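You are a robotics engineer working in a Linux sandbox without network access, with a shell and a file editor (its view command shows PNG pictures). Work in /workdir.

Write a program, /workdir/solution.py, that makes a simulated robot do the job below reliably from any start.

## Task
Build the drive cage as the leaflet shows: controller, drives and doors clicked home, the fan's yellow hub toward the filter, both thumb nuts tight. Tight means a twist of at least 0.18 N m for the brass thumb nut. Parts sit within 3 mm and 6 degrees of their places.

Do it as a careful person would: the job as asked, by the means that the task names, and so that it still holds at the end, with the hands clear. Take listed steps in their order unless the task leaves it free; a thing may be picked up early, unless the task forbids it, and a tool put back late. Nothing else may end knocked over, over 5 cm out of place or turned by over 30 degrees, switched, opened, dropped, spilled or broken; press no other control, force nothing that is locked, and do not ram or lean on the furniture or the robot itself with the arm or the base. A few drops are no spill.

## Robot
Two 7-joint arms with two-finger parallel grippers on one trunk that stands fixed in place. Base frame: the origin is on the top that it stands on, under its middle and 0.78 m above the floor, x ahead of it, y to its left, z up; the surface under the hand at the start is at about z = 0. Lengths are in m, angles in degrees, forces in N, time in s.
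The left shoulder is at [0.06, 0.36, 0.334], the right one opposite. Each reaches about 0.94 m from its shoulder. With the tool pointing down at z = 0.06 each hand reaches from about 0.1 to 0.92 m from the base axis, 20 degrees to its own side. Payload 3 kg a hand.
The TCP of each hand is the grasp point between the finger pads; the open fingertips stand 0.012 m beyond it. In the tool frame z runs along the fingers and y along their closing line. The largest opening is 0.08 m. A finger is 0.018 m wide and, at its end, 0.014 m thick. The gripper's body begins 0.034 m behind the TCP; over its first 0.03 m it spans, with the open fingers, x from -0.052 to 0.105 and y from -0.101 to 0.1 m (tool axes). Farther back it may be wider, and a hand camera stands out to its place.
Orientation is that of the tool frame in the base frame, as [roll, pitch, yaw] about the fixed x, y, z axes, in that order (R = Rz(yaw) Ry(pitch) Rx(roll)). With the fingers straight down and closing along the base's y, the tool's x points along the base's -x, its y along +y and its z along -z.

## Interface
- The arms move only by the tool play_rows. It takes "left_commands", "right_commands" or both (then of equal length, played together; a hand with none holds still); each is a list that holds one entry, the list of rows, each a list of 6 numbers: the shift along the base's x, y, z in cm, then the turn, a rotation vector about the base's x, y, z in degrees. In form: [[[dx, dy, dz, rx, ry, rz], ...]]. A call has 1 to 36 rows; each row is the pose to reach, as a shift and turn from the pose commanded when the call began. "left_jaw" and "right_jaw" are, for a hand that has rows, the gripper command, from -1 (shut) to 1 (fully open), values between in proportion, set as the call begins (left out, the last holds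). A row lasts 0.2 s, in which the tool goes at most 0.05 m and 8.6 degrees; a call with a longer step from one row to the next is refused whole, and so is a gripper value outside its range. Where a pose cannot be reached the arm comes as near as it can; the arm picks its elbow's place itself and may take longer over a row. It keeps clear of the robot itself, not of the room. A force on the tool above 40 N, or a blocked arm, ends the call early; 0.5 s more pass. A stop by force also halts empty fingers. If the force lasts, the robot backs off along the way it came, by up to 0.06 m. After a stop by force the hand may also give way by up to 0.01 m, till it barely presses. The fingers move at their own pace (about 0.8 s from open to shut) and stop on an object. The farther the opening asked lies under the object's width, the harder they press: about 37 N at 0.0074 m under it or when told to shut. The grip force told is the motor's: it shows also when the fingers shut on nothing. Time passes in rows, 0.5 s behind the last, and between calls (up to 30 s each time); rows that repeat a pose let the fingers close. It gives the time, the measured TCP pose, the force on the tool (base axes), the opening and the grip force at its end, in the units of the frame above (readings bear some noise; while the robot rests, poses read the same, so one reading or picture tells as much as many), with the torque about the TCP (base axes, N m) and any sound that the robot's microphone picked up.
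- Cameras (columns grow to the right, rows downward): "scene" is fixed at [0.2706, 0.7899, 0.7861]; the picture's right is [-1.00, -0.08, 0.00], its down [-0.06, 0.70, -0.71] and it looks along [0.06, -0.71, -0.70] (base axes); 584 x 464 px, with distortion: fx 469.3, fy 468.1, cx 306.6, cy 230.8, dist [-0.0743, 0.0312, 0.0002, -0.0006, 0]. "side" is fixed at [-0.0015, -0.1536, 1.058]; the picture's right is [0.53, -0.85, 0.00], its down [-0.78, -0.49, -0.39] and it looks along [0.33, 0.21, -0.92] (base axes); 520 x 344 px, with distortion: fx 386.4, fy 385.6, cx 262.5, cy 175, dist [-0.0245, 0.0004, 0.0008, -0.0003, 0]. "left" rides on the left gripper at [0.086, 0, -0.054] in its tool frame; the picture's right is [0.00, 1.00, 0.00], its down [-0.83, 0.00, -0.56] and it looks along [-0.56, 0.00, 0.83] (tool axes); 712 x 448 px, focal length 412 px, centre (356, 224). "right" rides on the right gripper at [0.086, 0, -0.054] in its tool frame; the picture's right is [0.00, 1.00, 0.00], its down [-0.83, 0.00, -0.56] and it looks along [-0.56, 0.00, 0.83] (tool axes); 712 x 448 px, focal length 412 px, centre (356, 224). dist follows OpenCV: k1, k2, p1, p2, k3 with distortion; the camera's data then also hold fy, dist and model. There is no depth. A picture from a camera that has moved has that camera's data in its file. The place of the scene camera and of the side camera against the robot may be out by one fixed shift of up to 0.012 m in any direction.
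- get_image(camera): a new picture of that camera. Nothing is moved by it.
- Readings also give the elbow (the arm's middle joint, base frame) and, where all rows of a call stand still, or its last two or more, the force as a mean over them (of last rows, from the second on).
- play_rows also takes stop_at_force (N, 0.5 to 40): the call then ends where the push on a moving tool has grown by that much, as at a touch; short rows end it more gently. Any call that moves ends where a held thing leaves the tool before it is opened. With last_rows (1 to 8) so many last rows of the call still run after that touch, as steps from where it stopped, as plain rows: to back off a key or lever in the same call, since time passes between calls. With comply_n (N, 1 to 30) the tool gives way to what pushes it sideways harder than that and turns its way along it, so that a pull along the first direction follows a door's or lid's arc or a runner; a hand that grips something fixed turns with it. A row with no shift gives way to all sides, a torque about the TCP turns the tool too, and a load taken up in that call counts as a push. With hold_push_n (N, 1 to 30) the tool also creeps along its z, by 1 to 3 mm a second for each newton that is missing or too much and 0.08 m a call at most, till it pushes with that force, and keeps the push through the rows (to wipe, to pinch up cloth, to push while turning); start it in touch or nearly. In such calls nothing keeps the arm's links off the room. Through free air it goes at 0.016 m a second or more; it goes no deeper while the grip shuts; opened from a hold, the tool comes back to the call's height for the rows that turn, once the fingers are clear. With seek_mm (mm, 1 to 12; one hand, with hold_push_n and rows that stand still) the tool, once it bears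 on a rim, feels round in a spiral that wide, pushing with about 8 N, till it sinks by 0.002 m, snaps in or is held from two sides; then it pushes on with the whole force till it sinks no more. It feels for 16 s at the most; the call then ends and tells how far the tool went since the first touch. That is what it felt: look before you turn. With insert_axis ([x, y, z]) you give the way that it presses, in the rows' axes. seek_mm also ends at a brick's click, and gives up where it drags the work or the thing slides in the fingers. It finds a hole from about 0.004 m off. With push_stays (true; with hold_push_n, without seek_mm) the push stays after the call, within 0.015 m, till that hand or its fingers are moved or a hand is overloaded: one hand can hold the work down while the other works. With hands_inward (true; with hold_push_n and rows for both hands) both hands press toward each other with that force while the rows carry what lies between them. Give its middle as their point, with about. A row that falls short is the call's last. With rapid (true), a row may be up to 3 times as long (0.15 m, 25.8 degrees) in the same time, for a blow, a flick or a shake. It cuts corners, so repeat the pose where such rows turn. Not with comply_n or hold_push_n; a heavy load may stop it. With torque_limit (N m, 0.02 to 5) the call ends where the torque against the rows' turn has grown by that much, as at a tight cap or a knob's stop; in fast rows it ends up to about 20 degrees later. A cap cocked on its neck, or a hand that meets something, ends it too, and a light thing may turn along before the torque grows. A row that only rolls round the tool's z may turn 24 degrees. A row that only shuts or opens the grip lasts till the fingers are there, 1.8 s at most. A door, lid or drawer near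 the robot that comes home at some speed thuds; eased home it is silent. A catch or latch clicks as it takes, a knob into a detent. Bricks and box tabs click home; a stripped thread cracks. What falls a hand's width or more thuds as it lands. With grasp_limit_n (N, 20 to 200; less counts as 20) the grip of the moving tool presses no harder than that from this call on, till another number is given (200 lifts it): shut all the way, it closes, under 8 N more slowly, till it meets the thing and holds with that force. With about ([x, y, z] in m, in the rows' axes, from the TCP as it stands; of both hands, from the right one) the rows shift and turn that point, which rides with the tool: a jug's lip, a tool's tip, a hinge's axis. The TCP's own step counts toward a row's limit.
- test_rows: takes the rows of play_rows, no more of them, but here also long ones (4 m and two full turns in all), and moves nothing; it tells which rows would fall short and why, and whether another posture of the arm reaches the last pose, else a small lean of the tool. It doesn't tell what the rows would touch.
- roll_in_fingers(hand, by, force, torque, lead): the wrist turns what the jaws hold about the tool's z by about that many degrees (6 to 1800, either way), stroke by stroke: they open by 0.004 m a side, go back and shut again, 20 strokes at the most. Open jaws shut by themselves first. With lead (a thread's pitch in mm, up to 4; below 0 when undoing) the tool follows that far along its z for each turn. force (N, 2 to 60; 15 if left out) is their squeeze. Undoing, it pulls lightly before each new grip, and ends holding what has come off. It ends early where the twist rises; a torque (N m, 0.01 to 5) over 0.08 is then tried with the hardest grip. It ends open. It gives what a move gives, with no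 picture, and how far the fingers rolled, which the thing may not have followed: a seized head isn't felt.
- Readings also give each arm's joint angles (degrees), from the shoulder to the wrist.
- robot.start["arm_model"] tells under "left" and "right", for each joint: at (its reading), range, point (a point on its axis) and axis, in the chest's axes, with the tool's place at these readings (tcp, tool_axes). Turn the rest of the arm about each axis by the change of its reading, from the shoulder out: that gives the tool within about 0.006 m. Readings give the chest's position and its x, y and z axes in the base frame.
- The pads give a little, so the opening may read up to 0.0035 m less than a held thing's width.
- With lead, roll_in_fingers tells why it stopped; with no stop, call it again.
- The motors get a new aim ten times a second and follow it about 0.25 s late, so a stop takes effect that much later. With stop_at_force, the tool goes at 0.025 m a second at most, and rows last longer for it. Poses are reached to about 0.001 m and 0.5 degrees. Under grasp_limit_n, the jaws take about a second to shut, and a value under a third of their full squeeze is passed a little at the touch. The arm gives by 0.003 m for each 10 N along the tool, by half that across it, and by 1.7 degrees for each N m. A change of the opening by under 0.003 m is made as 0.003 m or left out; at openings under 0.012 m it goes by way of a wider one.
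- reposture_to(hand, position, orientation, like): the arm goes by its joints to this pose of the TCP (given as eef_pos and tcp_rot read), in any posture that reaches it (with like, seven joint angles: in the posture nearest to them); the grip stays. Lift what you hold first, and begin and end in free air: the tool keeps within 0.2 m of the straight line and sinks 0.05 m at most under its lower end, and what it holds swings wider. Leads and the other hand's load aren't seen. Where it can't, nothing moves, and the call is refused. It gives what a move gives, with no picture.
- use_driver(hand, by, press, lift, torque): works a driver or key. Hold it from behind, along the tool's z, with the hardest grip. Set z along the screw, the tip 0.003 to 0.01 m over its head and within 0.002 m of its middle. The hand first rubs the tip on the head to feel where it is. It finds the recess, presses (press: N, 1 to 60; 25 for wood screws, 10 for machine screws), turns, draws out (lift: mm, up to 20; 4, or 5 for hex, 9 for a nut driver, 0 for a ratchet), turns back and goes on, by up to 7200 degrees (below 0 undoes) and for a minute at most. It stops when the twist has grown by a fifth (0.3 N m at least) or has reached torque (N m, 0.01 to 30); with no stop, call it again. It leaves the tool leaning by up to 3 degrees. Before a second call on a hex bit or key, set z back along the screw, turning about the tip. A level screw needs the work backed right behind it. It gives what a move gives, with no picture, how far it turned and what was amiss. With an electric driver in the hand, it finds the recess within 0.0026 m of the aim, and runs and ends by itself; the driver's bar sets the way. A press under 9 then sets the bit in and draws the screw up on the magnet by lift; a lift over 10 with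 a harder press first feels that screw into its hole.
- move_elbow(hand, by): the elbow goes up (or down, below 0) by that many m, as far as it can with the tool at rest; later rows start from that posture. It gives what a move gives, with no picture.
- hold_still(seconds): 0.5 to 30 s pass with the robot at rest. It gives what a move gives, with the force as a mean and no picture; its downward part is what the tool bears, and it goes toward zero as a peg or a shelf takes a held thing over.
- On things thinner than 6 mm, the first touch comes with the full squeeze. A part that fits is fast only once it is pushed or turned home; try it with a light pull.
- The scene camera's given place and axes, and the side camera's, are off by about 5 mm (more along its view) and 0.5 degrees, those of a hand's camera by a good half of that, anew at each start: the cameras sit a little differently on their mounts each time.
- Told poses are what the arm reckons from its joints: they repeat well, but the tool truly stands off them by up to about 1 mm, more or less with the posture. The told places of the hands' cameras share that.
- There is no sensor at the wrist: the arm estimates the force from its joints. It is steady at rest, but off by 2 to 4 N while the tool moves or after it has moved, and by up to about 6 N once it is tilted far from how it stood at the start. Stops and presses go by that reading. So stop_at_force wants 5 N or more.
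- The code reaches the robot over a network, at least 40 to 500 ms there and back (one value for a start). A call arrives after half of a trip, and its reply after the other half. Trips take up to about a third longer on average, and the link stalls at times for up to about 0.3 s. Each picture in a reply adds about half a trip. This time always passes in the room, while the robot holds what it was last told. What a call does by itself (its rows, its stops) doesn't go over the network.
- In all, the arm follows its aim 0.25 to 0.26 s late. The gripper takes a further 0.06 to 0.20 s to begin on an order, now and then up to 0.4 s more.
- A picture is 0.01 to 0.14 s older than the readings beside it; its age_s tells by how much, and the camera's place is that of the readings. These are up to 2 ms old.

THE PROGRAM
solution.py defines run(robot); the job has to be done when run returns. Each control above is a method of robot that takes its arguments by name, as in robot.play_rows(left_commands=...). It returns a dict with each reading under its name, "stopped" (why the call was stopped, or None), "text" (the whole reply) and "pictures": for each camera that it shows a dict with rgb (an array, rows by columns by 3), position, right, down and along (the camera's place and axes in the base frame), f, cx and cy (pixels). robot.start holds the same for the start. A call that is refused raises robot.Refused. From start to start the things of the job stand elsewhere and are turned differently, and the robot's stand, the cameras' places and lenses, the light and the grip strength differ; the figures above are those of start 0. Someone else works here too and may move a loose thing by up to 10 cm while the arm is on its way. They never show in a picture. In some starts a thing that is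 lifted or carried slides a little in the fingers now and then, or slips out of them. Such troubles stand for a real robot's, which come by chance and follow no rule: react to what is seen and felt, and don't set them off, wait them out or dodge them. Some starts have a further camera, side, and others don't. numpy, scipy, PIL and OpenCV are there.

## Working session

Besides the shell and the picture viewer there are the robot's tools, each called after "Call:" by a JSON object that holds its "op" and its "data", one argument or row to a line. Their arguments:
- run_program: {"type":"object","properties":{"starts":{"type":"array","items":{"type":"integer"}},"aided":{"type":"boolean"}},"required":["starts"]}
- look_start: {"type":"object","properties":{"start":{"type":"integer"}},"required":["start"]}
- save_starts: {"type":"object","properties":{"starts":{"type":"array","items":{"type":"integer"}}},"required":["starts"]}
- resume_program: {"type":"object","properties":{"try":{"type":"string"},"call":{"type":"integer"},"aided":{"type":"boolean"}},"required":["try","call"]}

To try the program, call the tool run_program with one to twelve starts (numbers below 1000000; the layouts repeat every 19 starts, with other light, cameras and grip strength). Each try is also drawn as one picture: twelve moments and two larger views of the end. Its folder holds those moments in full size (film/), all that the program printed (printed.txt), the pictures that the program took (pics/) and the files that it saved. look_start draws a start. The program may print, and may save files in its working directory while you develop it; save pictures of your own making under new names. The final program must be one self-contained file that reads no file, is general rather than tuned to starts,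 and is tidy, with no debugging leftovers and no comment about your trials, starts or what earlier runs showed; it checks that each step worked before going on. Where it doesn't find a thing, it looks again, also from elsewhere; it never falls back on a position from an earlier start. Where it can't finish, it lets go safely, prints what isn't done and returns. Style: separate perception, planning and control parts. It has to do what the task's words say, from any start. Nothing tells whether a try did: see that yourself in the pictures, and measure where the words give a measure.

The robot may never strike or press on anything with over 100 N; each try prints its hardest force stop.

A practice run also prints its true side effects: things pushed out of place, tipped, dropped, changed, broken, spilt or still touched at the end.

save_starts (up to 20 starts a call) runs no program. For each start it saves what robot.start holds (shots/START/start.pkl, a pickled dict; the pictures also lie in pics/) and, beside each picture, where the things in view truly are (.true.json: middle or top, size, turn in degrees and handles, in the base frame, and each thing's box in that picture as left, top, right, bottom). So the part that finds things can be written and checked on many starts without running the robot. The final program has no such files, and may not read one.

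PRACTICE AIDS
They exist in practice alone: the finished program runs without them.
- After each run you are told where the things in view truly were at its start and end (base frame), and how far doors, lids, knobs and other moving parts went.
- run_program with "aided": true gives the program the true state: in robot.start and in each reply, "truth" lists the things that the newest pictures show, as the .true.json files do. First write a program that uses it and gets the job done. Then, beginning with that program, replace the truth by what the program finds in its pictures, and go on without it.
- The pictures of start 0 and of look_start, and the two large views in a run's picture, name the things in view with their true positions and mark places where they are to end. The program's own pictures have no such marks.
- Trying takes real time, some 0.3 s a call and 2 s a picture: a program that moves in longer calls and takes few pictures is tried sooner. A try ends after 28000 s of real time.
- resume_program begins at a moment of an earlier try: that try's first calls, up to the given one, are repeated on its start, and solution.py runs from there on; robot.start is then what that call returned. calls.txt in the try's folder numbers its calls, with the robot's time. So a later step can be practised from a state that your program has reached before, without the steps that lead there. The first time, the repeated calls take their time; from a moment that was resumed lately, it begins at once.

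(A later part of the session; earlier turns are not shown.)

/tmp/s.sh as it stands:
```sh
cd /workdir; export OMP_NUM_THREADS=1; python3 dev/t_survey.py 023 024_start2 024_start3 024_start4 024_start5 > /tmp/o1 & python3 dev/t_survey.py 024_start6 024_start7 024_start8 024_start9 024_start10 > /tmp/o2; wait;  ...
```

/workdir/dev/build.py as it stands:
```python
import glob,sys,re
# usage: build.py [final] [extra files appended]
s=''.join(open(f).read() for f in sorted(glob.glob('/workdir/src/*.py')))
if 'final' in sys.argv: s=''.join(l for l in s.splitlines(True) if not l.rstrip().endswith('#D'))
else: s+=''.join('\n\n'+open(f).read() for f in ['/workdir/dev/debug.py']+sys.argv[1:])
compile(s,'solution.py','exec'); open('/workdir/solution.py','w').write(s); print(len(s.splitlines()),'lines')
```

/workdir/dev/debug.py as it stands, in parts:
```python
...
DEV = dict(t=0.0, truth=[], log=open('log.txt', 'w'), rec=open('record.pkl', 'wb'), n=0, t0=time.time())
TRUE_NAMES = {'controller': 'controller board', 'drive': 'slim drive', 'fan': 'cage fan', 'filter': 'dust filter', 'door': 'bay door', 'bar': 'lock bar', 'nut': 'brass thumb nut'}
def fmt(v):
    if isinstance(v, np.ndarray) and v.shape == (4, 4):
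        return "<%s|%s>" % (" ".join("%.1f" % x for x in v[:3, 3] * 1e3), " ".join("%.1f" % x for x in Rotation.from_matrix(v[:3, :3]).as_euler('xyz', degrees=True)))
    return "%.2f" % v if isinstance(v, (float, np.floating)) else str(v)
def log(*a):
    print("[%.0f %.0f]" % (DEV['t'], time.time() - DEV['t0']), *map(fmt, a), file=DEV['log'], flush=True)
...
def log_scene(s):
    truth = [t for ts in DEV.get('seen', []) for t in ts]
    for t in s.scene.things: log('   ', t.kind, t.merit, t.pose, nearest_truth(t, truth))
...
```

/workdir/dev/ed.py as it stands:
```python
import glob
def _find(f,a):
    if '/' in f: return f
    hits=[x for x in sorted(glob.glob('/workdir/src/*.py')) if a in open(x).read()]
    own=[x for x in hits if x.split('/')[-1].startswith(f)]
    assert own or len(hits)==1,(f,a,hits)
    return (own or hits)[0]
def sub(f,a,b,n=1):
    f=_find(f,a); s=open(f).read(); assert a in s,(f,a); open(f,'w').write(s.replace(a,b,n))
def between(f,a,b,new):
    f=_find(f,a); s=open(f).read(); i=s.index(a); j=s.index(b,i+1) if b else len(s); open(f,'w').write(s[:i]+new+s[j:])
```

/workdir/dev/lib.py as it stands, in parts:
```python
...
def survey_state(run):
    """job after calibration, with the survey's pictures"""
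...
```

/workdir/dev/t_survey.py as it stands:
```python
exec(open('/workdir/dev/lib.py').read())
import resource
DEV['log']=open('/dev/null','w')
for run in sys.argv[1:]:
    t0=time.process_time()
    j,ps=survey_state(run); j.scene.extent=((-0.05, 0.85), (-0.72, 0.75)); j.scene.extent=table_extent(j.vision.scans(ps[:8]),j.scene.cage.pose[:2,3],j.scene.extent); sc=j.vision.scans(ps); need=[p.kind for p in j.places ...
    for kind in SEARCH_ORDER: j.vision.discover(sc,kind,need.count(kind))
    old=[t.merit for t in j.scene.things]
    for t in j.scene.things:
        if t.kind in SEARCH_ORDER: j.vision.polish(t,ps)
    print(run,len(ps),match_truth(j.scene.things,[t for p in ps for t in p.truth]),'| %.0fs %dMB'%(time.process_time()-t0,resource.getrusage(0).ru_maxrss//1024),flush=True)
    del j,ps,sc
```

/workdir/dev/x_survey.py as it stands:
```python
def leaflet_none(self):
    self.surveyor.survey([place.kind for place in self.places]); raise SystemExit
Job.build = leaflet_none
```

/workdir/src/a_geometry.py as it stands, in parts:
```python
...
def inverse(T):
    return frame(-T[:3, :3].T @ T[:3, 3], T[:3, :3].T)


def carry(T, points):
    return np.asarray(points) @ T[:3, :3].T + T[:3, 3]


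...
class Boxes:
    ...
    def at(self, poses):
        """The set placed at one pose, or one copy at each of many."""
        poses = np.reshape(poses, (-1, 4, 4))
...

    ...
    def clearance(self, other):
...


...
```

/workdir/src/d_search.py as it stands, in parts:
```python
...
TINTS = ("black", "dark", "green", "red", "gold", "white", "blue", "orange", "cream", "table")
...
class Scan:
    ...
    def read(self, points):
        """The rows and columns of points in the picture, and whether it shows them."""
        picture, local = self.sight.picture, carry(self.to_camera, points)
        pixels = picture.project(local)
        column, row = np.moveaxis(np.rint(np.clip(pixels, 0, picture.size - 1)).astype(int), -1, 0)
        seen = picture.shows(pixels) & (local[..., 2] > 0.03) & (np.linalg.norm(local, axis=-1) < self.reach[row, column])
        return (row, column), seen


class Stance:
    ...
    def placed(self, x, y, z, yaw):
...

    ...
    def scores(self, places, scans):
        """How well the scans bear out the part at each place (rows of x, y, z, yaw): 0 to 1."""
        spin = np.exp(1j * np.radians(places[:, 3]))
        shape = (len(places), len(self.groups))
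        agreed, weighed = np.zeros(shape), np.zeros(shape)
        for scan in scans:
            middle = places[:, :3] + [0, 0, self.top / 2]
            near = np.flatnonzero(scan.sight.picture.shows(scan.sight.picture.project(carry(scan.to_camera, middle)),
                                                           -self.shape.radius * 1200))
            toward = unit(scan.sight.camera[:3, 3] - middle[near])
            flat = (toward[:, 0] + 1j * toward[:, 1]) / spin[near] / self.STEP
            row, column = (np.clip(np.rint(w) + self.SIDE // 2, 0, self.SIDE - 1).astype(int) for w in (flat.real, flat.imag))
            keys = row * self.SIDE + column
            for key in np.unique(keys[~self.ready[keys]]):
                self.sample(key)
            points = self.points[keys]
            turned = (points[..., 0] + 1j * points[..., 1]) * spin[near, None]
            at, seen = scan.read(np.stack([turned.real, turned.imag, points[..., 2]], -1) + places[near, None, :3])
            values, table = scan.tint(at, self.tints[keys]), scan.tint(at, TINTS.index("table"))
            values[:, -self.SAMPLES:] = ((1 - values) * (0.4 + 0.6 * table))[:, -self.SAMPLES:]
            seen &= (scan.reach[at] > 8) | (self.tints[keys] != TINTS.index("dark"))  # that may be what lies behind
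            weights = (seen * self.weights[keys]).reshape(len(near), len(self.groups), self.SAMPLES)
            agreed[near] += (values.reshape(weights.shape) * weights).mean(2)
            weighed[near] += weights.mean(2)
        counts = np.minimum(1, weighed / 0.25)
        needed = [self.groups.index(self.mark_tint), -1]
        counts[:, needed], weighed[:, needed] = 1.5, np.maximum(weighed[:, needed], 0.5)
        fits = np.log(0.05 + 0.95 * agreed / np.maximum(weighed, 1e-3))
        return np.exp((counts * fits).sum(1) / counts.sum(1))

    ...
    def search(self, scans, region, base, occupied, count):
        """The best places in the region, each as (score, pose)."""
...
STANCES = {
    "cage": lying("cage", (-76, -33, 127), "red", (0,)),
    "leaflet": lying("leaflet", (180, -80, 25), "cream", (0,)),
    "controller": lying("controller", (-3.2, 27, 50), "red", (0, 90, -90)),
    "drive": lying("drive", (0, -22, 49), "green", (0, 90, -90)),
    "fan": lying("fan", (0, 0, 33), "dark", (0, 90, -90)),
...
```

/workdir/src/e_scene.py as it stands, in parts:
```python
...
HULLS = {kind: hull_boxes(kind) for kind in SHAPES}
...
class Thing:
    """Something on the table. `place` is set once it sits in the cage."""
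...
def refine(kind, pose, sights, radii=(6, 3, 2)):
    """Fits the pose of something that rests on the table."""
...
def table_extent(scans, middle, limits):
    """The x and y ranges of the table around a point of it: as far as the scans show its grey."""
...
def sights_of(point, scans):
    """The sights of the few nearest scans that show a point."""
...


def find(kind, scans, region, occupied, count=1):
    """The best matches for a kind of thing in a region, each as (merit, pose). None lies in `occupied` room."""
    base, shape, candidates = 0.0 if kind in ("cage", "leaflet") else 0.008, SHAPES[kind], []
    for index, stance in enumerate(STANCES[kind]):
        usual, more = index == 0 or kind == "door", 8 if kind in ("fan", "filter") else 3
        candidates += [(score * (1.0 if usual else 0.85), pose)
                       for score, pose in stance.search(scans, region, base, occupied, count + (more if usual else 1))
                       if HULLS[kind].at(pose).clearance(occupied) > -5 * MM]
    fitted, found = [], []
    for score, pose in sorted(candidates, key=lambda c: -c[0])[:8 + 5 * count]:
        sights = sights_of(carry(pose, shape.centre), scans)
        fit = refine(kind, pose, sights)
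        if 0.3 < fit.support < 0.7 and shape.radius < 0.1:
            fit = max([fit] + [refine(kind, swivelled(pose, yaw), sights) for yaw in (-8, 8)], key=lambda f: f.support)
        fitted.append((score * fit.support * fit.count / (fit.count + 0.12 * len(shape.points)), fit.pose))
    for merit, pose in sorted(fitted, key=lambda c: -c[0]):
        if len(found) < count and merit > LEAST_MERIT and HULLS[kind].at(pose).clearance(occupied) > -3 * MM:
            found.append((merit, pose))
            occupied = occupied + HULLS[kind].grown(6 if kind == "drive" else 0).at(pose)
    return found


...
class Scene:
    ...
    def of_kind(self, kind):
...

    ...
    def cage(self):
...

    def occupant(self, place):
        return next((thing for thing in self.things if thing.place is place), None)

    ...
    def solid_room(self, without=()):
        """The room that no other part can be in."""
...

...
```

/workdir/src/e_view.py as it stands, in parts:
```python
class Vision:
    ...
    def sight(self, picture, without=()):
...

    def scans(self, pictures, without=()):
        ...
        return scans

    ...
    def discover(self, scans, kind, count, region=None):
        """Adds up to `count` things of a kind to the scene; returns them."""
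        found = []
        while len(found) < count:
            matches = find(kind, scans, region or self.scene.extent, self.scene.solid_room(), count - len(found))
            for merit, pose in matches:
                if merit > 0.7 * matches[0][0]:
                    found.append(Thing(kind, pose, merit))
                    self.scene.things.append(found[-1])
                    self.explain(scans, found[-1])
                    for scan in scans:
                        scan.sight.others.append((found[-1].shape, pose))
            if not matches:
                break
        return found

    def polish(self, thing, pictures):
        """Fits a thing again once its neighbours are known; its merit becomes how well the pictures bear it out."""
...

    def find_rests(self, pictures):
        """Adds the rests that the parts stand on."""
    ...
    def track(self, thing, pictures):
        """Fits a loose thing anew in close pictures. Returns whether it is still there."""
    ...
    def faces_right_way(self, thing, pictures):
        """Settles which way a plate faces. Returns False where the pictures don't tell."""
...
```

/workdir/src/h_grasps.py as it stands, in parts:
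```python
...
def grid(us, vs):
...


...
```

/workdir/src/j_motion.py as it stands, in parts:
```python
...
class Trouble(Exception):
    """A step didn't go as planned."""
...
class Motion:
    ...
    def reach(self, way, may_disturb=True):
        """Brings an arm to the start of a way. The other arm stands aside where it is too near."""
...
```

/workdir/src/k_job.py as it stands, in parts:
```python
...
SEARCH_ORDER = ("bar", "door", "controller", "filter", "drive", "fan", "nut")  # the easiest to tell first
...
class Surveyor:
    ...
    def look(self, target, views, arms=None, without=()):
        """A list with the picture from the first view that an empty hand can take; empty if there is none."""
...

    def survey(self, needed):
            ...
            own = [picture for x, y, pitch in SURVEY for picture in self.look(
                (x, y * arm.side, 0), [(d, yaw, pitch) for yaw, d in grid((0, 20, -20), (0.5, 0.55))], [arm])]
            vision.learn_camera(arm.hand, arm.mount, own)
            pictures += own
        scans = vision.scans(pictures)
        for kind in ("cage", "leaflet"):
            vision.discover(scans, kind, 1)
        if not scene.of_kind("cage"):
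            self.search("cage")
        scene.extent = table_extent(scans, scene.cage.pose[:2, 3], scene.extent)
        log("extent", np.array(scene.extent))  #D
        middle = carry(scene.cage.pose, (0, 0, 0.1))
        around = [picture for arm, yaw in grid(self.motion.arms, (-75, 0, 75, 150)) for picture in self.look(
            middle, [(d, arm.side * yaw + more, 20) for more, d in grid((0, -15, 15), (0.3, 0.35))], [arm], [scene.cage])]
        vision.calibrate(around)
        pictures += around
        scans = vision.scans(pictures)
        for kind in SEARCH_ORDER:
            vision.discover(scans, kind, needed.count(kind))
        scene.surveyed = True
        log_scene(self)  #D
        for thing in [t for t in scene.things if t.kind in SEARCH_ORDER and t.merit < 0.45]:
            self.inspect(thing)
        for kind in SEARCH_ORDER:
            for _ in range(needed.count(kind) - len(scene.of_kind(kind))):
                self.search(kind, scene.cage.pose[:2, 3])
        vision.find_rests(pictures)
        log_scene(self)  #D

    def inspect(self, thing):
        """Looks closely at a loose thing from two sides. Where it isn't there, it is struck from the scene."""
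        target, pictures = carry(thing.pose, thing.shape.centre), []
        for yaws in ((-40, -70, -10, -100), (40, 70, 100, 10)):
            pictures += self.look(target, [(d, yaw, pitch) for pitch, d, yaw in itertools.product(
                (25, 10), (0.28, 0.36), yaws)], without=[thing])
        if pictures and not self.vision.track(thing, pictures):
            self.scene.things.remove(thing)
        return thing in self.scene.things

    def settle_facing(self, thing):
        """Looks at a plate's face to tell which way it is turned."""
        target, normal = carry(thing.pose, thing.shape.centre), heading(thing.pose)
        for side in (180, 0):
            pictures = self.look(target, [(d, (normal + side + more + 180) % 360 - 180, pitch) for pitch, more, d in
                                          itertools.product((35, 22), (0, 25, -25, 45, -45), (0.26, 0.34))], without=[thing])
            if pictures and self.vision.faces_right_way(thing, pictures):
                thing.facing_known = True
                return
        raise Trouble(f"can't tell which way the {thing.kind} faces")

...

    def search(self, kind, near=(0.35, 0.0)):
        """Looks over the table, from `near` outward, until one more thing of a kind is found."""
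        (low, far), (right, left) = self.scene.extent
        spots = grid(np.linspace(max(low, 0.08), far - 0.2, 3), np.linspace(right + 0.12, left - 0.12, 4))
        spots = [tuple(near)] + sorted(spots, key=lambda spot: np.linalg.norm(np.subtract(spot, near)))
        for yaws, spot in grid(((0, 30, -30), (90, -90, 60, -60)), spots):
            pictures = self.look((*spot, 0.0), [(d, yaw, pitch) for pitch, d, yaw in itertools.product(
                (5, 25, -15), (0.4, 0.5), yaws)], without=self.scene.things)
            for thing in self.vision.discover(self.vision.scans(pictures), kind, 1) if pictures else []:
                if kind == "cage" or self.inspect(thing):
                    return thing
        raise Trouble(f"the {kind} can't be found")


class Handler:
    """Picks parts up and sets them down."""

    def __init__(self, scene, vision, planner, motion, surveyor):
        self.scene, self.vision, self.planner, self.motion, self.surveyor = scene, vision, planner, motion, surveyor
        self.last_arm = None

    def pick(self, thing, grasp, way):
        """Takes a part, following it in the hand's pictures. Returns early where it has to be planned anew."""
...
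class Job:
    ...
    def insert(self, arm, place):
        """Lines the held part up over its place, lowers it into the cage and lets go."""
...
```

```bash
cd /workdir && python3 - <<'E'
import sys; sys.path.insert(0,'dev')
from ed import *
sub('d_','''        agreed, weighed = np.zeros(shape), np.zeros(shape)
''','''        agreed, weighed, framed = np.zeros(shape), np.zeros(shape), np.zeros(shape)
''')
sub('d_','''            weighed[near] += weights.mean(2)
        counts = np.minimum(1, weighed / 0.25)
''','''            weighed[near] += weights.mean(2)
            framed[near] += (scan.reach[at] > 0).reshape(weights.shape).mean(2) * self.weights[keys][:, ::self.SAMPLES]
        counts, open_share = np.minimum(1, weighed / 0.25), weighed.sum(1) / np.maximum(framed.sum(1), 1e-3)
''')
sub('d_','''        return np.exp((counts * fits).sum(1) / counts.sum(1))''','''        return np.exp((counts * fits).sum(1) / counts.sum(1)) * np.minimum(1, 2 * open_share) ** 0.5''')
sub('d_','''            at, seen = scan.read(np.stack([turned.real, turned.imag, points[..., 2]], -1) + places[near, None, :3])
''','''            at, seen = scan.read(np.stack([turned.real, turned.imag, points[..., 2]], -1) + places[near, None, :3])
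''')
s=open('dev/t_survey.py').read()
s=s.replace("    for kind in SEARCH_ORDER: j.vision.discover(sc,kind,need.count(kind))","    for kind in SEARCH_ORDER: j.vision.discover(sc,kind,need.count(kind))")
open('dev/t_survey.py','w').write(s)
sub('d_','''        return (row, column), seen
''','''        return (row, column), seen
''')
sub('d_','''framed[near] += (scan.reach[at] > 0).reshape(weights.shape).mean(2) * self.weights[keys][:, ::self.SAMPLES]''','''framed[near] += ((seen | (scan.reach[at] > 0) & (scan.reach[at] < 8)) * self.weights[keys]).reshape(weights.shape).mean(2)''')
sub('e_view','''                    found.append(Thing(kind, pose, merit))
''','''                    found.append(Thing(kind, pose, merit))
                    if kind in ("controller", "fan"):
                        self.faces_right_way(found[-1], [scan.sight.picture for scan in scans])
''')
sub('e_view','scan.sight.others.append((found[-1].shape, pose))','scan.sight.others.append((found[-1].shape, found[-1].pose))')
E
bash /tmp/s.sh
```

```text
023 16 ba0.94 do0.87 do0.89 do0.89 do0.83 co0.82 fi0.22 dr0.50 dr0.80 dr0.60 fa0.78 nu0.85 nu0.74 MISS-drive(302,453,58|0) | 35s 279MB
024_start2 16 ba0.95 do0.90 do0.82 do0.82 do0.90 co0.81 fi0.90 dr0.82 dr0.57 dr0.74 dr0.61 fa0.70 nu0.68 nu0.86 | 31s 279MB
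024_start3 16 ba0.99 do0.98 do0.98 do0.87 do0.90 co0.75 fi0.92 dr0.76 dr0.78 dr0.61 dr0.71 fa0.82 nu0.94 nu0.86 | 32s 279MB
024_start4 16 ba0.93 do0.85 do0.89 do0.87 do0.86 co0.74 fi0.72 dr0.83 dr0.77 dr0.66 dr0.67 fa0.79 nu0.81 nu0.74 | 32s 279MB
024_start5 16 ba0.97 do0.94 do0.87 do0.75 do0.70 co0.61 fi0.24 dr0.77 dr0.65 dr0.63 nu0.73 nu0.69 MISS-fan(192,-186,43|0) MISS-drive(341,407,58|0) | 37s 279MB
024_start6 16 ba0.96 do0.93 do0.95 do0.93 do0.97 FALSE-controller0.71(253,274,66|3) fi0.72 dr0.77 dr0.79 dr0.81 dr0.70 fa0.83 nu0.73 nu0.83 MISS-board(254,266,63|1) | 38s 272MB
024_start7 16 ba0.98 do0.95 do0.91 do0.80 do0.98 co0.72 fi0.91 dr0.54 dr0.70 dr0.64 fa0.67 nu0.85 nu0.84 MISS-drive(258,297,58|0) | 33s 272MB
024_start8 16 ba0.92 do0.93 do0.94 do0.92 do0.88 co0.67 fi0.92 dr0.77 dr0.78 dr0.66 dr0.76 fa0.61 nu0.60 nu0.73 | 28s 274MB
024_start9 16 ba1.00 do0.94 do0.97 do0.87 do0.90 co0.70 fi0.56 dr0.48 dr0.61 dr0.78 dr0.74 fa0.72 nu0.88 nu0.83 | 35s 281MB
024_start10 16 ba0.86 do0.95 do0.86 do0.92 do0.90 co0.67 fi0.93 dr0.69 dr0.82 dr0.73 dr0.78 fa0.64 nu0.87 nu0.82 | 34s 281MB
```

```bash
cd /workdir && python3 - <<'E'
import sys; sys.path.insert(0,'dev')
from ed import *
sub('d_','''        return np.exp((counts * fits).sum(1) / counts.sum(1)) * np.minimum(1, 2 * open_share) ** 0.5''','''        plainly_seen = np.sqrt(np.minimum(1, 2 * open_share)) if TINTS[self.mark_tint] == "dark" else 1
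        return np.exp((counts * fits).sum(1) / counts.sum(1)) * plainly_seen''')
E
cat > /tmp/a.py <<'E'
exec(open('/workdir/dev/lib.py').read())
for run,kind in (('024_start5','fan'),('024_start6','controller')):
    DEV['log']=open('/dev/null','w')
    j,ps=survey_state(run); j.scene.extent=((-0.05, 0.85), (-0.72, 0.75)); j.scene.extent=table_extent(j.vision.scans(ps[:8]),j.scene.cage.pose[:2,3],j.scene.extent)
    T=[t for p in ps for t in p.truth if t['name']==TRUE_NAMES[kind]]; t=max(T,key=lambda t:t['centre'][0]-t['centre'][1]); c=np.array(t['centre'])
    sc=j.vision.scans(ps); need=[p.kind for p in j.places]
    for k in SEARCH_ORDER[1:SEARCH_ORDER.index(kind)]: j.vision.discover(sc,k,need.count(k))
    DEV['log']=sys.stdout
    print(run,kind,c,t['yaw'])
    st=STANCES[kind][0]; occ=j.scene.solid_room()
    seeds=st.seeds(sc,j.scene.extent,0.008,occ); m=carry(st.placed(c[0],c[1],.008,t['yaw'])@inverse(st.pose),st.mark); d=np.linalg.norm(seeds[:,:2]-m[:2],axis=1)
    print('  seed',d.min(),d.argmin(),len(seeds), st.scores(np.array([[c[0],c[1],.008,t['yaw']]]),sc))
    for s,p in st.search(sc,j.scene.extent,0.008,occ,9 if kind=='fan' else 4):
        f=refine(kind,p,sights_of(p[:3,3],sc)); print('   %.2f'%s,fmt(p),'clr %.0f sup %.2f n %d'%(HULLS[kind].at(p).clearance(occ)*1e3,f.support,f.count),fmt(f.pose))
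    j.vision.discover(sc,kind,1)
E
OMP_NUM_THREADS=1 python3 /tmp/a.py | sed 's/np.float64//g' | cut -c1-200
```

```text
024_start5 fan [ 0.19 -0.19  0.04] -112.0
  seed 0.006082762530297733 236 500 [0.73]
   0.86 <752.6 -134.6 43.0|0.0 0.0 3.6> clr 4 sup 0.10 n 22 <750.8 -135.4 42.6|0.2 -0.0 0.7>
   0.81 <754.5 -232.3 43.0|0.0 0.0 -9.9> clr 30 sup 0.00 n 1 <760.5 -230.2 43.9|0.0 0.1 -13.5>
   0.80 <754.6 -246.3 43.0|0.0 0.0 -10.0> clr 30 sup 0.04 n 13 <759.2 -241.7 43.0|-0.2 0.1 -11.4>
   0.80 <756.7 -156.3 43.0|0.0 0.0 -4.6> clr 26 sup 0.03 n 6 <758.9 -156.5 43.5|-0.0 0.0 -3.4>
   0.76 <754.8 -285.1 43.0|0.0 0.0 -12.3> clr 30 sup 0.00 n 0 <754.8 -285.1 43.0|-0.0 0.0 -12.3>
   0.77 <756.5 -215.1 43.0|0.0 0.0 -8.0> clr 30 sup 0.04 n 14 <757.6 -217.4 43.4|0.0 0.0 -8.3>
   0.79 <757.4 -190.4 43.0|0.0 0.0 -5.0> clr 30 sup 0.01 n 4 <760.5 -190.7 43.7|-0.0 0.1 -4.6>
   0.74 <681.6 -103.7 43.0|0.0 0.0 84.8> clr -5 sup 0.37 n 92 <682.3 -107.5 42.1|0.2 -1.2 86.7>
   0.81 <751.6 -324.9 43.0|0.0 0.0 -18.0> clr 30 sup 0.00 n 0 <751.6 -324.9 43.0|0.0 0.0 -18.0>
024_start6 controller [0.25 0.27 0.06] -88.0
  seed 0.0028261752930312024 1 34 [0.64]
   0.66 <254.0 273.9 63.0|0.0 0.0 93.4> clr 30 sup 0.65 n 597 <253.5 274.9 64.2|0.8 -2.1 93.4>
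   0.65 <252.6 266.3 63.0|0.0 0.0 -87.2> clr 30 sup 0.65 n 624 <253.8 268.0 64.2|-0.9 2.5 -87.5>
   0.56 <277.3 274.0 63.0|0.0 0.0 89.0> clr 30 sup 0.40 n 384 <274.9 275.9 64.1|0.0 -2.0 91.8>
   0.48 <266.0 278.6 63.0|0.0 0.0 -131.9> clr 30 sup 0.32 n 250 <265.7 280.8 65.2|0.2 0.3 -133.1>
[0 49] facing controller 206 522
```

```bash
cd /workdir && python3 - <<'E'
import sys; sys.path.insert(0,'dev')
from ed import *
sub('e_','''    for index, stance in enumerate(STANCES[kind]):
        usual, more = index == 0 or kind == "door", 8 if kind in ("fan", "filter") else 3
''','''    more = {"fan": 20, "filter": 8}.get(kind, 3)  # these have no telling colour
    for index, stance in enumerate(STANCES[kind]):
        usual = index == 0 or kind == "door"
''')
sub('e_','[:8 + 5 * count]','[:4 + more + 5 * count]')
between('k_','        scene.surveyed = True','    def settle_facing','''        scene.surveyed = True
        del scans
        for thing in scene.parts():
            vision.polish(thing, pictures)
        log_scene(self)  #D
        for thing in sorted(scene.parts(), key=lambda t: t.merit):
            if thing.merit < 0.55:
                self.inspect(thing)
        for kind in SEARCH_ORDER:
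            for _ in range(needed.count(kind) - len(scene.of_kind(kind))):
                likely = scene.of_kind(kind) or scene.of_kind("drive" if kind in ("controller", "filter") else "bar")
                self.search(kind, (likely or [scene.cage])[0].pose[:2, 3])
        vision.find_rests(pictures)
        log_scene(self)  #D

    def close_views(self, target, without, distances=(0.28, 0.36)):
        """Pictures of a point from two sides."""
        return [picture for yaws in ((-40, -70, -10, -100), (40, 70, 100, 10)) for picture in self.look(
            target, [(d, yaw, pitch) for pitch, d, yaw in itertools.product((25, 10, -10), distances, yaws)], without=without)]

    def inspect(self, thing):
        """Looks closely at a loose thing. Where it isn't there, it is struck from the scene."""
        pictures = self.close_views(carry(thing.pose, thing.shape.centre), [thing])
        if pictures and not self.vision.track(thing, pictures):
            self.scene.things.remove(thing)
        return thing in self.scene.things

''')
between('k_','    def search(self, kind, near','class Handler','''    def search_views(self, near):
        """Yields lists of pictures of the table, from a point outward."""
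        yield self.close_views((*near, 0.02), self.scene.things, (0.36, 0.44))
        (low, far), (right, left) = self.scene.extent
        spots = grid(np.linspace(max(low, 0.08), far - 0.2, 3), np.linspace(right + 0.12, left - 0.12, 4))
        for yaws, spot in grid(((0, 30, -30), (90, -90, 60, -60)), sorted(spots, key=lambda s: np.linalg.norm(s - near))):
            yield self.look((*spot, 0.0), [(d, yaw, pitch) for pitch, d, yaw in itertools.product(
                (5, 25, -15), (0.4, 0.5), yaws)], without=self.scene.things)

    def search(self, kind, near):
        """Looks over the table until one more thing of a kind is found."""
        for pictures in filter(None, self.search_views(np.array(near))):
            for thing in self.vision.discover(self.vision.scans(pictures), kind, 1):
                log("found", kind, thing.merit, thing.pose)  #D
                if kind == "cage" or len(pictures) > 1 and self.vision.track(thing, pictures) or self.inspect(thing):
                    return thing
        raise Trouble(f"the {kind} can't be found")


''')
sub('k_','self.search("cage")','self.search("cage", (0.35, 0.0))')
sub('e_','''    def occupant(''','''    def parts(self):
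        return [thing for thing in self.things if thing.kind not in ("cage", "leaflet") and not thing.kind.endswith("rest")]

    def occupant(''')
E
bash /tmp/s.sh; python3 dev/build.py dev/x_survey.py
```

```text
023 16 ba0.94 do0.87 do0.89 do0.89 do0.83 co0.77 fi0.22 dr0.55 dr0.79 dr0.76 dr0.83 fa0.78 nu0.85 nu0.74 | 35s 276MB
024_start2 16 ba0.95 do0.90 do0.82 do0.82 do0.90 co0.81 fi0.90 dr0.82 dr0.58 dr0.74 dr0.66 fa0.70 nu0.68 nu0.86 | 31s 276MB
024_start3 16 ba0.99 do0.98 do0.98 do0.87 do0.90 co0.75 fi0.92 dr0.76 dr0.78 dr0.61 dr0.71 fa0.82 nu0.94 nu0.86 | 32s 280MB
024_start4 16 ba0.93 do0.85 do0.89 do0.87 do0.86 co0.71 fi0.96 dr0.83 dr0.77 dr0.66 dr0.67 fa0.79 nu0.81 nu0.74 | 33s 280MB
024_start5 16 ba0.97 do0.94 do0.87 do0.75 do0.94 co0.52 fi0.24 dr0.76 dr0.82 dr0.40 dr0.76 fa0.73 nu0.73 nu0.69 | 36s 284MB
024_start6 16 ba0.96 do0.93 do0.95 do0.93 do0.97 FALSE-controller0.71(253,274,66|3) fi0.72 dr0.77 dr0.79 dr0.82 dr0.70 fa0.83 nu0.74 nu0.83 MISS-board(254,266,63|1) | 38s 265MB
024_start7 16 ba0.98 do0.95 do0.91 do0.80 do0.98 co0.73 fi0.91 dr0.86 dr0.70 dr0.73 dr0.76 fa0.67 nu0.85 nu0.84 | 34s 270MB
024_start8 16 ba0.92 do0.93 do0.94 do0.92 do0.88 co0.67 fi0.92 dr0.76 dr0.78 dr0.66 dr0.65 fa0.81 nu0.60 nu0.73 | 30s 270MB
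024_start9 16 ba1.00 do0.94 do0.97 do0.87 do0.90 co0.69 fi0.56 dr0.49 dr0.71 dr0.75 dr0.68 fa0.72 nu0.88 nu0.83 | 37s 270MB
024_start10 16 ba0.86 do0.95 do0.86 do0.92 do0.90 co0.77 fi0.93 dr0.69 dr0.82 dr0.78 dr0.73 fa0.64 nu0.87 nu0.82 | 35s 270MB
2460 lines
```

```bash
cd /workdir; ls; ls src dev; wc -l src/*.py; ls runs | tail -20
```

```text
dev
pics
runs
shots
solution.py
src
start0
v
dev:
ba.py
base.py
build.py
cal0.pkl
debug.py
ed.py
exp.py
lg.sh
lib.py
mont.py
mount0.pkl
resume.txt
rs.sh
t_survey.py
tools.py
truth.py
x_survey.py

src:
a_geometry.py
b_shapes.py
c_edges.py
d_search.py
e_scene.py
e_view.py
f_kinematics.py
g_clearance.py
h_grasps.py
i_planner.py
j_motion.py
k_job.py
   230 src/a_geometry.py
   105 src/b_shapes.py
   226 src/c_edges.py
   219 src/d_search.py
   161 src/e_scene.py
   156 src/e_view.py
   107 src/f_kinematics.py
    55 src/g_clearance.py
   104 src/h_grasps.py
   369 src/i_planner.py
   214 src/j_motion.py
   431 src/k_job.py
  2377 total
013_start6
014_start0
015_start0
016_start0
017_start0
018_start0
019_start0
020_start0
021_start0
022_start1
023_start1
024_start10
024_start2
024_start3
024_start4
024_start5
024_start6
024_start7
024_start8
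024_start9
```

```bash
cd /workdir; cat src/a_geometry.py src/b_shapes.py
```

```text
"""Builds the drive cage: controller, drives, fan, filter, doors, lock bar and thumb nuts.

The file has four parts: geometry and the shapes of the parts, perception (the hand cameras and
model fitting), planning (kinematics, clearance, grasps) and control (motions and the job itself).
Lengths are in metres and angles in degrees, except that shapes are written in millimetres.
"""
import copy
import functools
import heapq
import itertools

import cv2
import numpy as np
from scipy import ndimage
from scipy.spatial import ConvexHull
from scipy.spatial.transform import Rotation

MM = 1e-3
HANDS = ("left", "right")


# ======================================================================================
# Geometry
# ======================================================================================

def unit(v):
    v = np.asarray(v, float)
    return v / np.maximum(np.linalg.norm(v, axis=-1, keepdims=True), 1e-12)


def shift(x=0.0, y=0.0, z=0.0):
    T = np.eye(4)
    T[:3, 3] = x, y, z
    return T


def turn(axis, degrees):
    """The pose that turns about "x", "y" or "z"."""
    i, j = {"x": (1, 2), "y": (2, 0), "z": (0, 1)}[axis]
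    c, s = np.cos(np.radians(degrees)), np.sin(np.radians(degrees))
    T = np.eye(4)
    T[i, i], T[i, j], T[j, i], T[j, j] = c, -s, s, c
    return T


def frame(position, rotation):
    T = np.eye(4)
    T[:3, :3], T[:3, 3] = rotation, position
    return T


def inverse(T):
    return frame(-T[:3, :3].T @ T[:3, 3], T[:3, :3].T)


def carry(T, points):
    return np.asarray(points) @ T[:3, :3].T + T[:3, 3]


def twist(step):
    """The pose for a shift and a rotation vector (radians)."""
    return frame(step[:3], cv2.Rodrigues(np.array(step[3:6], float))[0])


def rotation_vector(R):
    return Rotation.from_matrix(R).as_rotvec()


def gap_between(A, B):
    """How far two poses are apart: metres and degrees."""
    cosine = (np.trace(A[:3, :3].T @ B[:3, :3]) - 1) / 2
    return np.linalg.norm(A[:3, 3] - B[:3, 3]), np.degrees(np.arccos(np.clip(cosine, -1, 1)))


def blend(A, B, shares):
    """Poses on the straight way from A to B."""
    spin = rotation_vector(B[:3, :3] @ A[:3, :3].T)
    return [frame(A[:3, 3] + s * (B[:3, 3] - A[:3, 3]), cv2.Rodrigues(s * spin)[0] @ A[:3, :3])
            for s in shares]


def swivelled(T, degrees):
    """A pose turned about the vertical through its own origin."""
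    return frame(T[:3, 3], turn("z", degrees)[:3, :3] @ T[:3, :3])


def tilt_of(T):
    return np.degrees(np.arccos(np.clip(T[2, 2], -1, 1)))


def heading(T):
    return np.degrees(np.arctan2(T[1, 0], T[0, 0]))


class Solid:
    """A convex body of one colour. `bevel` is the radius of its edges; `plain` edges are not fitted."""

    def __init__(self, corners_mm, colour, bevel=0.0, plain=False):
        self.corners = np.array(corners_mm, float) * MM
        self.colour, self.bevel, self.plain = colour, bevel * MM, plain
        hull = ConvexHull(self.corners)
        planes = np.unique(np.round(hull.equations, 7) + 0.0, axis=0)
        self.normals, self.offsets = planes[:, :3], -planes[:, 3]
        self.centre = (self.corners.min(0) + self.corners.max(0)) / 2
        self.radius = np.linalg.norm(self.corners - self.centre, axis=1).max()
        on = np.abs(self.corners @ self.normals.T - self.offsets) < 1e-6
        self.edges = []
        for a, b in itertools.combinations(range(len(planes)), 2):
            ends = self.corners[on[:, a] & on[:, b]]
            if len(ends) == 2:
                self.edges.append((ends[0], ends[1], a, b))


def box(xs, ys, zs, colour, **more):
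    return Solid(list(itertools.product(xs, ys, zs)), colour, **more)


def prism(outline, axis, span, colour, **more):
    """An outline in the two other axes, drawn out along axis 0, 1 or 2."""
    return Solid([np.insert(np.array(p, float), axis, w) for p in outline for w in span], colour, **more)


def disc(centre, radius, axis, span, colour, sides=16, **more):
    angles = np.arange(sides) * 2 * np.pi / sides
    reach = radius * 2 / (1 + np.cos(np.pi / sides))
    return prism(np.array(centre) + reach * np.c_[np.cos(angles), np.sin(angles)], axis, span, colour, **more)


def pm(half):
    return -half, half


def clipped(a, b, corner):
    """The outline of a rectangle with half sides a and b and cut corners."""
    return [(s * (a - c), t * (b - corner + c)) for s in (-1, 1) for t in (-1, 1) for c in (0, corner)]


class Shape:
    """A rigid thing made of solids, with points along its edges for fitting it to pictures."""

    def __init__(self, solids, spacing=1.5):
        self.solids = solids
        self.corners = np.vstack([s.corners for s in solids])
        self.centre = (self.corners.min(0) + self.corners.max(0)) / 2
        self.radius = np.linalg.norm(self.corners - self.centre, axis=1).max()
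        rows = []
        for index, solid in enumerate(solids):
            for start, end, a, b in ([] if solid.plain else solid.edges):
                length = np.linalg.norm(end - start)
                usable = length - 2 * solid.bevel
                if usable < 0.6 * MM:
                    continue
                count = max(1, int(usable / (spacing * MM)))
                for share in (solid.bevel + usable * (np.arange(count) + 0.5) / count) / length:
                    rows.append(np.r_[start + share * (end - start), (end - start) / length,
                                      solid.normals[a], solid.normals[b], solid.bevel, index, a, b])
        rows = np.array(rows).reshape(-1, 16)
        self.points, self.tangents = rows[:, 0:3], rows[:, 3:6]
        self.side_a, self.side_b = rows[:, 6:9], rows[:, 9:12]
        self.bevels, self.owners, self.faces = rows[:, 12], rows[:, 13].astype(int), rows[:, 14:].astype(int)

    def cast(self, origin, rays):
        """For unit rays from one point: distance, solid (-1 for none) and normal of the first hit."""
        depth, which, normal = np.full(len(rays), np.inf), np.full(len(rays), -1), np.zeros((len(rays), 3))
        for index, solid in enumerate(self.solids):
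            to_centre = solid.centre - origin
            near = np.flatnonzero(to_centre @ to_centre - (rays @ to_centre) ** 2 <= solid.radius ** 2)
            if not len(near):
                continue
            slope = rays[near] @ solid.normals.T
            slope[slope == 0] = 1e-12
            reach = (solid.offsets - solid.normals @ origin) / slope
            entries = np.where(slope < 0, reach, -np.inf)
            face, entry = entries.argmax(1), entries.max(1)
            hit = (entry < np.where(slope > 0, reach, np.inf).min(1)) & (entry > 0) & (entry < depth[near])
            depth[near[hit]], which[near[hit]], normal[near[hit]] = entry[hit], index, solid.normals[face[hit]]
        return depth, which, normal


class Boxes:
    """A set of boxes, each with its centre, its axes (as columns) and its half sides."""

    def __init__(self, centres, axes, halves):
        self.centres, self.axes, self.halves = centres.reshape(-1, 3), axes.reshape(-1, 3, 3), halves.reshape(-1, 3)

    @classmethod
    def spanning(cls, *spans_mm, margin=0.0):
        spans = np.array(spans_mm, float).reshape(-1, 3, 2) * MM
        return cls(spans.mean(2), np.tile(np.eye(3), (len(spans), 1, 1)), np.ptp(spans, axis=2) / 2 + margin * MM)

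    @classmethod
    def around(cls, shape):
        return cls.spanning(*[np.c_[s.corners.min(0), s.corners.max(0)] / MM for s in shape.solids])

    def __add__(self, other):
        return Boxes(np.r_[self.centres, other.centres], np.r_[self.axes, other.axes], np.r_[self.halves, other.halves])

    def grown(self, margin_mm):
        return Boxes(self.centres, self.axes, self.halves + margin_mm * MM)

    def at(self, poses):
        """The set placed at one pose, or one copy at each of many."""
        poses = np.reshape(poses, (-1, 4, 4))
        centres = np.einsum("nab,mb->nma", poses[:, :3, :3], self.centres) + poses[:, None, :3, 3]
        return Boxes(centres, poses[:, None, :3, :3] @ self.axes, np.tile(self.halves, (len(poses), 1)))

    def corners(self):
        signs = np.array(list(itertools.product((-1, 1), repeat=3)))
        return self.centres[:, None] + (signs * self.halves[:, None]) @ self.axes.transpose(0, 2, 1)

    def clearances(self, other, far=0.03):
        """For each box the gap to the nearest of `other`: at most `far`, and below zero where they overlap."""
        local = np.abs(np.einsum("mna,nab->mnb", self.centres[:, None] - other.centres, other.axes))
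        rough = np.linalg.norm(np.maximum(local - other.halves, 0), axis=2) - np.linalg.norm(self.halves, axis=1)[:, None]
        i, j = np.nonzero(rough < far)
        a, b = self.axes[i].transpose(0, 2, 1), other.axes[j].transpose(0, 2, 1)
        normals = np.concatenate([a, b, unit(np.cross(a[:, :, None], b[:, None]).reshape(-1, 9, 3))], 1)
        gaps = (np.abs(normals @ (other.centres[j] - self.centres[i])[..., None])
                - np.abs(normals @ self.axes[i]) @ self.halves[i, :, None]
                - np.abs(normals @ other.axes[j]) @ other.halves[j, :, None])[..., 0]
        gaps[np.sum(normals ** 2, 2) < 0.5] = -1
        result = np.full(len(self.centres), far)
        np.minimum.at(result, i, gaps.max(1, initial=-1))
        return result

    def clearance(self, other):
        return self.clearances(other).min(initial=0.03)


NO_BOXES = Boxes.spanning()


# --- The shapes. The cage's x runs from the controller to the filter, its y to the studs' side and
# --- its z up from the table. Each part has the cage's axes when it is in place.

COLOURS = {  # as an upward face looks where the table shows as TABLE_GREY
    "black": (42, 41, 42), "slate": (58, 58, 61), "green": (54, 138, 68), "red": (120, 38, 34),
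    "yellow": (170, 145, 28), "white": (180, 175, 165), "blue": (42, 85, 154), "orange": (180, 86, 42),
    "brass": (120, 95, 35), "steel": (111, 116, 128), "silver": (150, 150, 152), "grey": (128, 128, 130),
    "tan": (100, 92, 75), "shade": (19, 24, 21), "finger": (200, 205, 210), "paper": (200, 188, 172),
}
TABLE_GREY = 102.0
RIM, POST_TOP, STUD_TOP = 128.0, 135.8, 156.0
STUDS = ((-100.0, 22.0), (100.0, 22.0))
BAYS = (-50.0, -26.0, -2.0, 22.0)
GUIDES = [(-76.0, 2.2, "red")] + [(x, 7.6, "green") for x in BAYS] + [(52.0, 15.6, "yellow"), (80.0, 5.6, "white")]


def cage_shape():
    solids = [box(pm(104), pm(38), (10, 18), "shade", plain=True), box(pm(124), pm(52), (0, 10), "tan", plain=True)]
    for s in (-1, 1):
        solids += [box(pm(106), (38 * s, 40 * s), (10, RIM - 1.7), "steel"),
                   box((104 * s, 106 * s), pm(38), (10, RIM - 1.7), "steel"),
                   prism([(35.4 * s, 122), (35.4 * s, 126), (37.4 * s, RIM), (40.1 * s, RIM), (40.1 * s, 126.5),
                          (38 * s, 122)], 0, pm(94), "black"),
                   box(pm(94), (37.8 * s, 38 * s), (18, 122), "shade", plain=True)]
        for (x, width, colour), t in itertools.product(GUIDES, (-1, 1)):
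            inner, outer = x + t * width / 2, x + t * (width / 2 + 3.2)
            solids.append(prism([(inner, 18), (inner, RIM - 2.4), (inner + 2.2 * t, RIM - 0.1), (outer, RIM - 1.1),
                                 (outer, 18)], 1, (30.8 * s, 35.6 * s), colour))
    for x, y in STUDS:
        solids += [box((x - 6.5, x + 6.5), (y - 9, y + 9), (105, POST_TOP), "steel", bevel=0.8),
                   disc((x, y), 3, 2, (POST_TOP, STUD_TOP), "silver", sides=8, plain=True)]
    return Shape(solids, spacing=2.5)


def fingers_shape(gap):
    """Both fingers in the tool frame at an opening."""
    solids = []
    for s in (-1, 1):
        face = gap / MM / 2
        solids += [box(pm(9.2), (s * (face + 2.5), s * (face + 9.1)), (-3, 8.9), "black"),
                   box(pm(9.2), (s * face, s * (face + 2.5)), (-3, 8.9), "black", plain=True),
                   box(pm(9.2), (s * face, s * (face + 9.1)), (-7, -3), "black", plain=True),
                   box(pm(9.2), (s * (face + 9.1), s * (face + 13.7)), (-7, 8.9), "finger", plain=True),
                   prism([(s * (face + 7), -6.5), (s * (face + 14), -6.5), (s * (face + 26), -24),
                          (s * (face + 26), -36), (s * (face + 16), -36), (s * (face + 16), -22)],
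                         0, pm(10.5), "finger", plain=True)]
    return Shape(solids, spacing=1.0)


def rest_shape(half_length, half_width, height, *holders):
    """A plate with holders, each given by its x and y ranges."""
    return Shape([box(pm(half_length), pm(half_width), (0, 8), "grey")]
                 + [box(xs, ys, (8, height), "grey", plain=True) for xs, ys in holders], spacing=4)


CAGE = cage_shape()
SHAPES = {
    "cage": CAGE,
    "leaflet": Shape([prism([(-93, 0), (-90, 0), (53, 265), (50, 265)], 0, pm(210), "paper")], spacing=10),
    "drive rest": rest_shape(98, 50, 28, *[((x - 7, x + 7), pm(39)) for x in (-78, -43, -12, 18, 48, 78)]),
    "fan rest": rest_shape(105, 50, 20, ((66, 88), pm(39)), *[((x - 6.5, x + 6.5), pm(39)) for x in (-79, -43, -7, 29)]),
    "bar rest": rest_shape(120, 40, 15, *[((x - 4, x + 4), (7, 33)) for x in pm(61)]),
    "controller": Shape([box((-4, -2.4), pm(35), pm(55), "red"),
                         box((-2.4, 4), pm(19.5), (3, 52.5), "slate", plain=True)]),
    "drive": Shape([box(pm(3.5), pm(35), pm(50), "slate", bevel=1.0),
                    box(pm(3.6), (-30, -14), (-46, 50.05), "green")]),
    "fan": Shape([prism(clipped(35, 35, 1.8), 0, pm(7.5), "slate", bevel=0.3),
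                  disc((0, 0), 12.9, 0, (7, 7.55), "yellow")]),
    "filter": Shape([box(pm(2.5), pm(34), (-64, 45.8), "white", bevel=0.5),
                     box(pm(2.5), (-29, -5), (45.8, 64.5), "white", bevel=0.8),
                     box(pm(2.55), pm(29), (-6, 40), "slate", plain=True),
                     box(pm(2.55), pm(29), (-58, -12), "slate", plain=True)]),
    "door": Shape([box(pm(11), pm(40), (-8.7, -0.9), "black", bevel=1.0),
                   box(pm(3.5), pm(34.7), (-14.5, -8.7), "black"),
                   box(pm(4), (-34.3, -2.3), (-0.9, 14.4), "blue", bevel=1.0)]),
    "bar": Shape([prism(clipped(110, 9, 1.2), 2, pm(4), "orange", bevel=0.3)]
                 + [disc((x, 0), 3.4, 2, pm(4.02), "shade", sides=12) for x in pm(100)]),
    "nut": Shape([disc((0, 0), 12.8, 2, (-2.5, 6.5), "brass", sides=20),
                  disc((0, 0), 6, 2, (-6.5, -2.5), "brass", sides=12, plain=True),
                  disc((0, 0), 3.3, 2, (6, 6.52), "shade", sides=12)]),
}
RESTS = {"controller": ("drive rest", (42, 0)), "fan": ("fan rest", (-77, 0)), "bar": ("bar rest", (0, -20))}


class Place:
    """Where a part belongs in the cage's frame. It meets the cage at the height `mouth`, and may be let go
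    up to `drop` above its place; `symmetries` are turns that leave it the same."""

    def __init__(self, kind, position, mouth, drop, clicks=False, symmetries=(np.eye(4),)):
        self.kind, self.pose, self.clicks, self.symmetries = kind, shift(*np.array(position) * MM), clicks, symmetries
        self.entry = mouth * MM - SHAPES[kind].corners[:, 2].min() - self.pose[2, 3]
        self.drop = drop * MM


def leaflet_places():
    """All places in the leaflet's order."""
    return ([Place("controller", (-72.8, 0, 75), RIM, 80, clicks=True)]
            + [Place("drive", (x, 0, 70), RIM, 80, clicks=True) for x in BAYS]
            + [Place("fan", (52, 0, 97), RIM, 40), Place("filter", (80, 0, 84), RIM, 80)]
            + [Place("door", (x, 0, 136.7), RIM, 0, clicks=True) for x in BAYS]
            + [Place("bar", (0, STUDS[0][1], POST_TOP + 4), STUD_TOP, 9, symmetries=(np.eye(4), turn("z", 180)))]
            + [Place("nut", (x, y, POST_TOP + 14.5), STUD_TOP, 6, symmetries=[turn("z", a) for a in range(0, 360, 30)])
               for x, y in STUDS])
```

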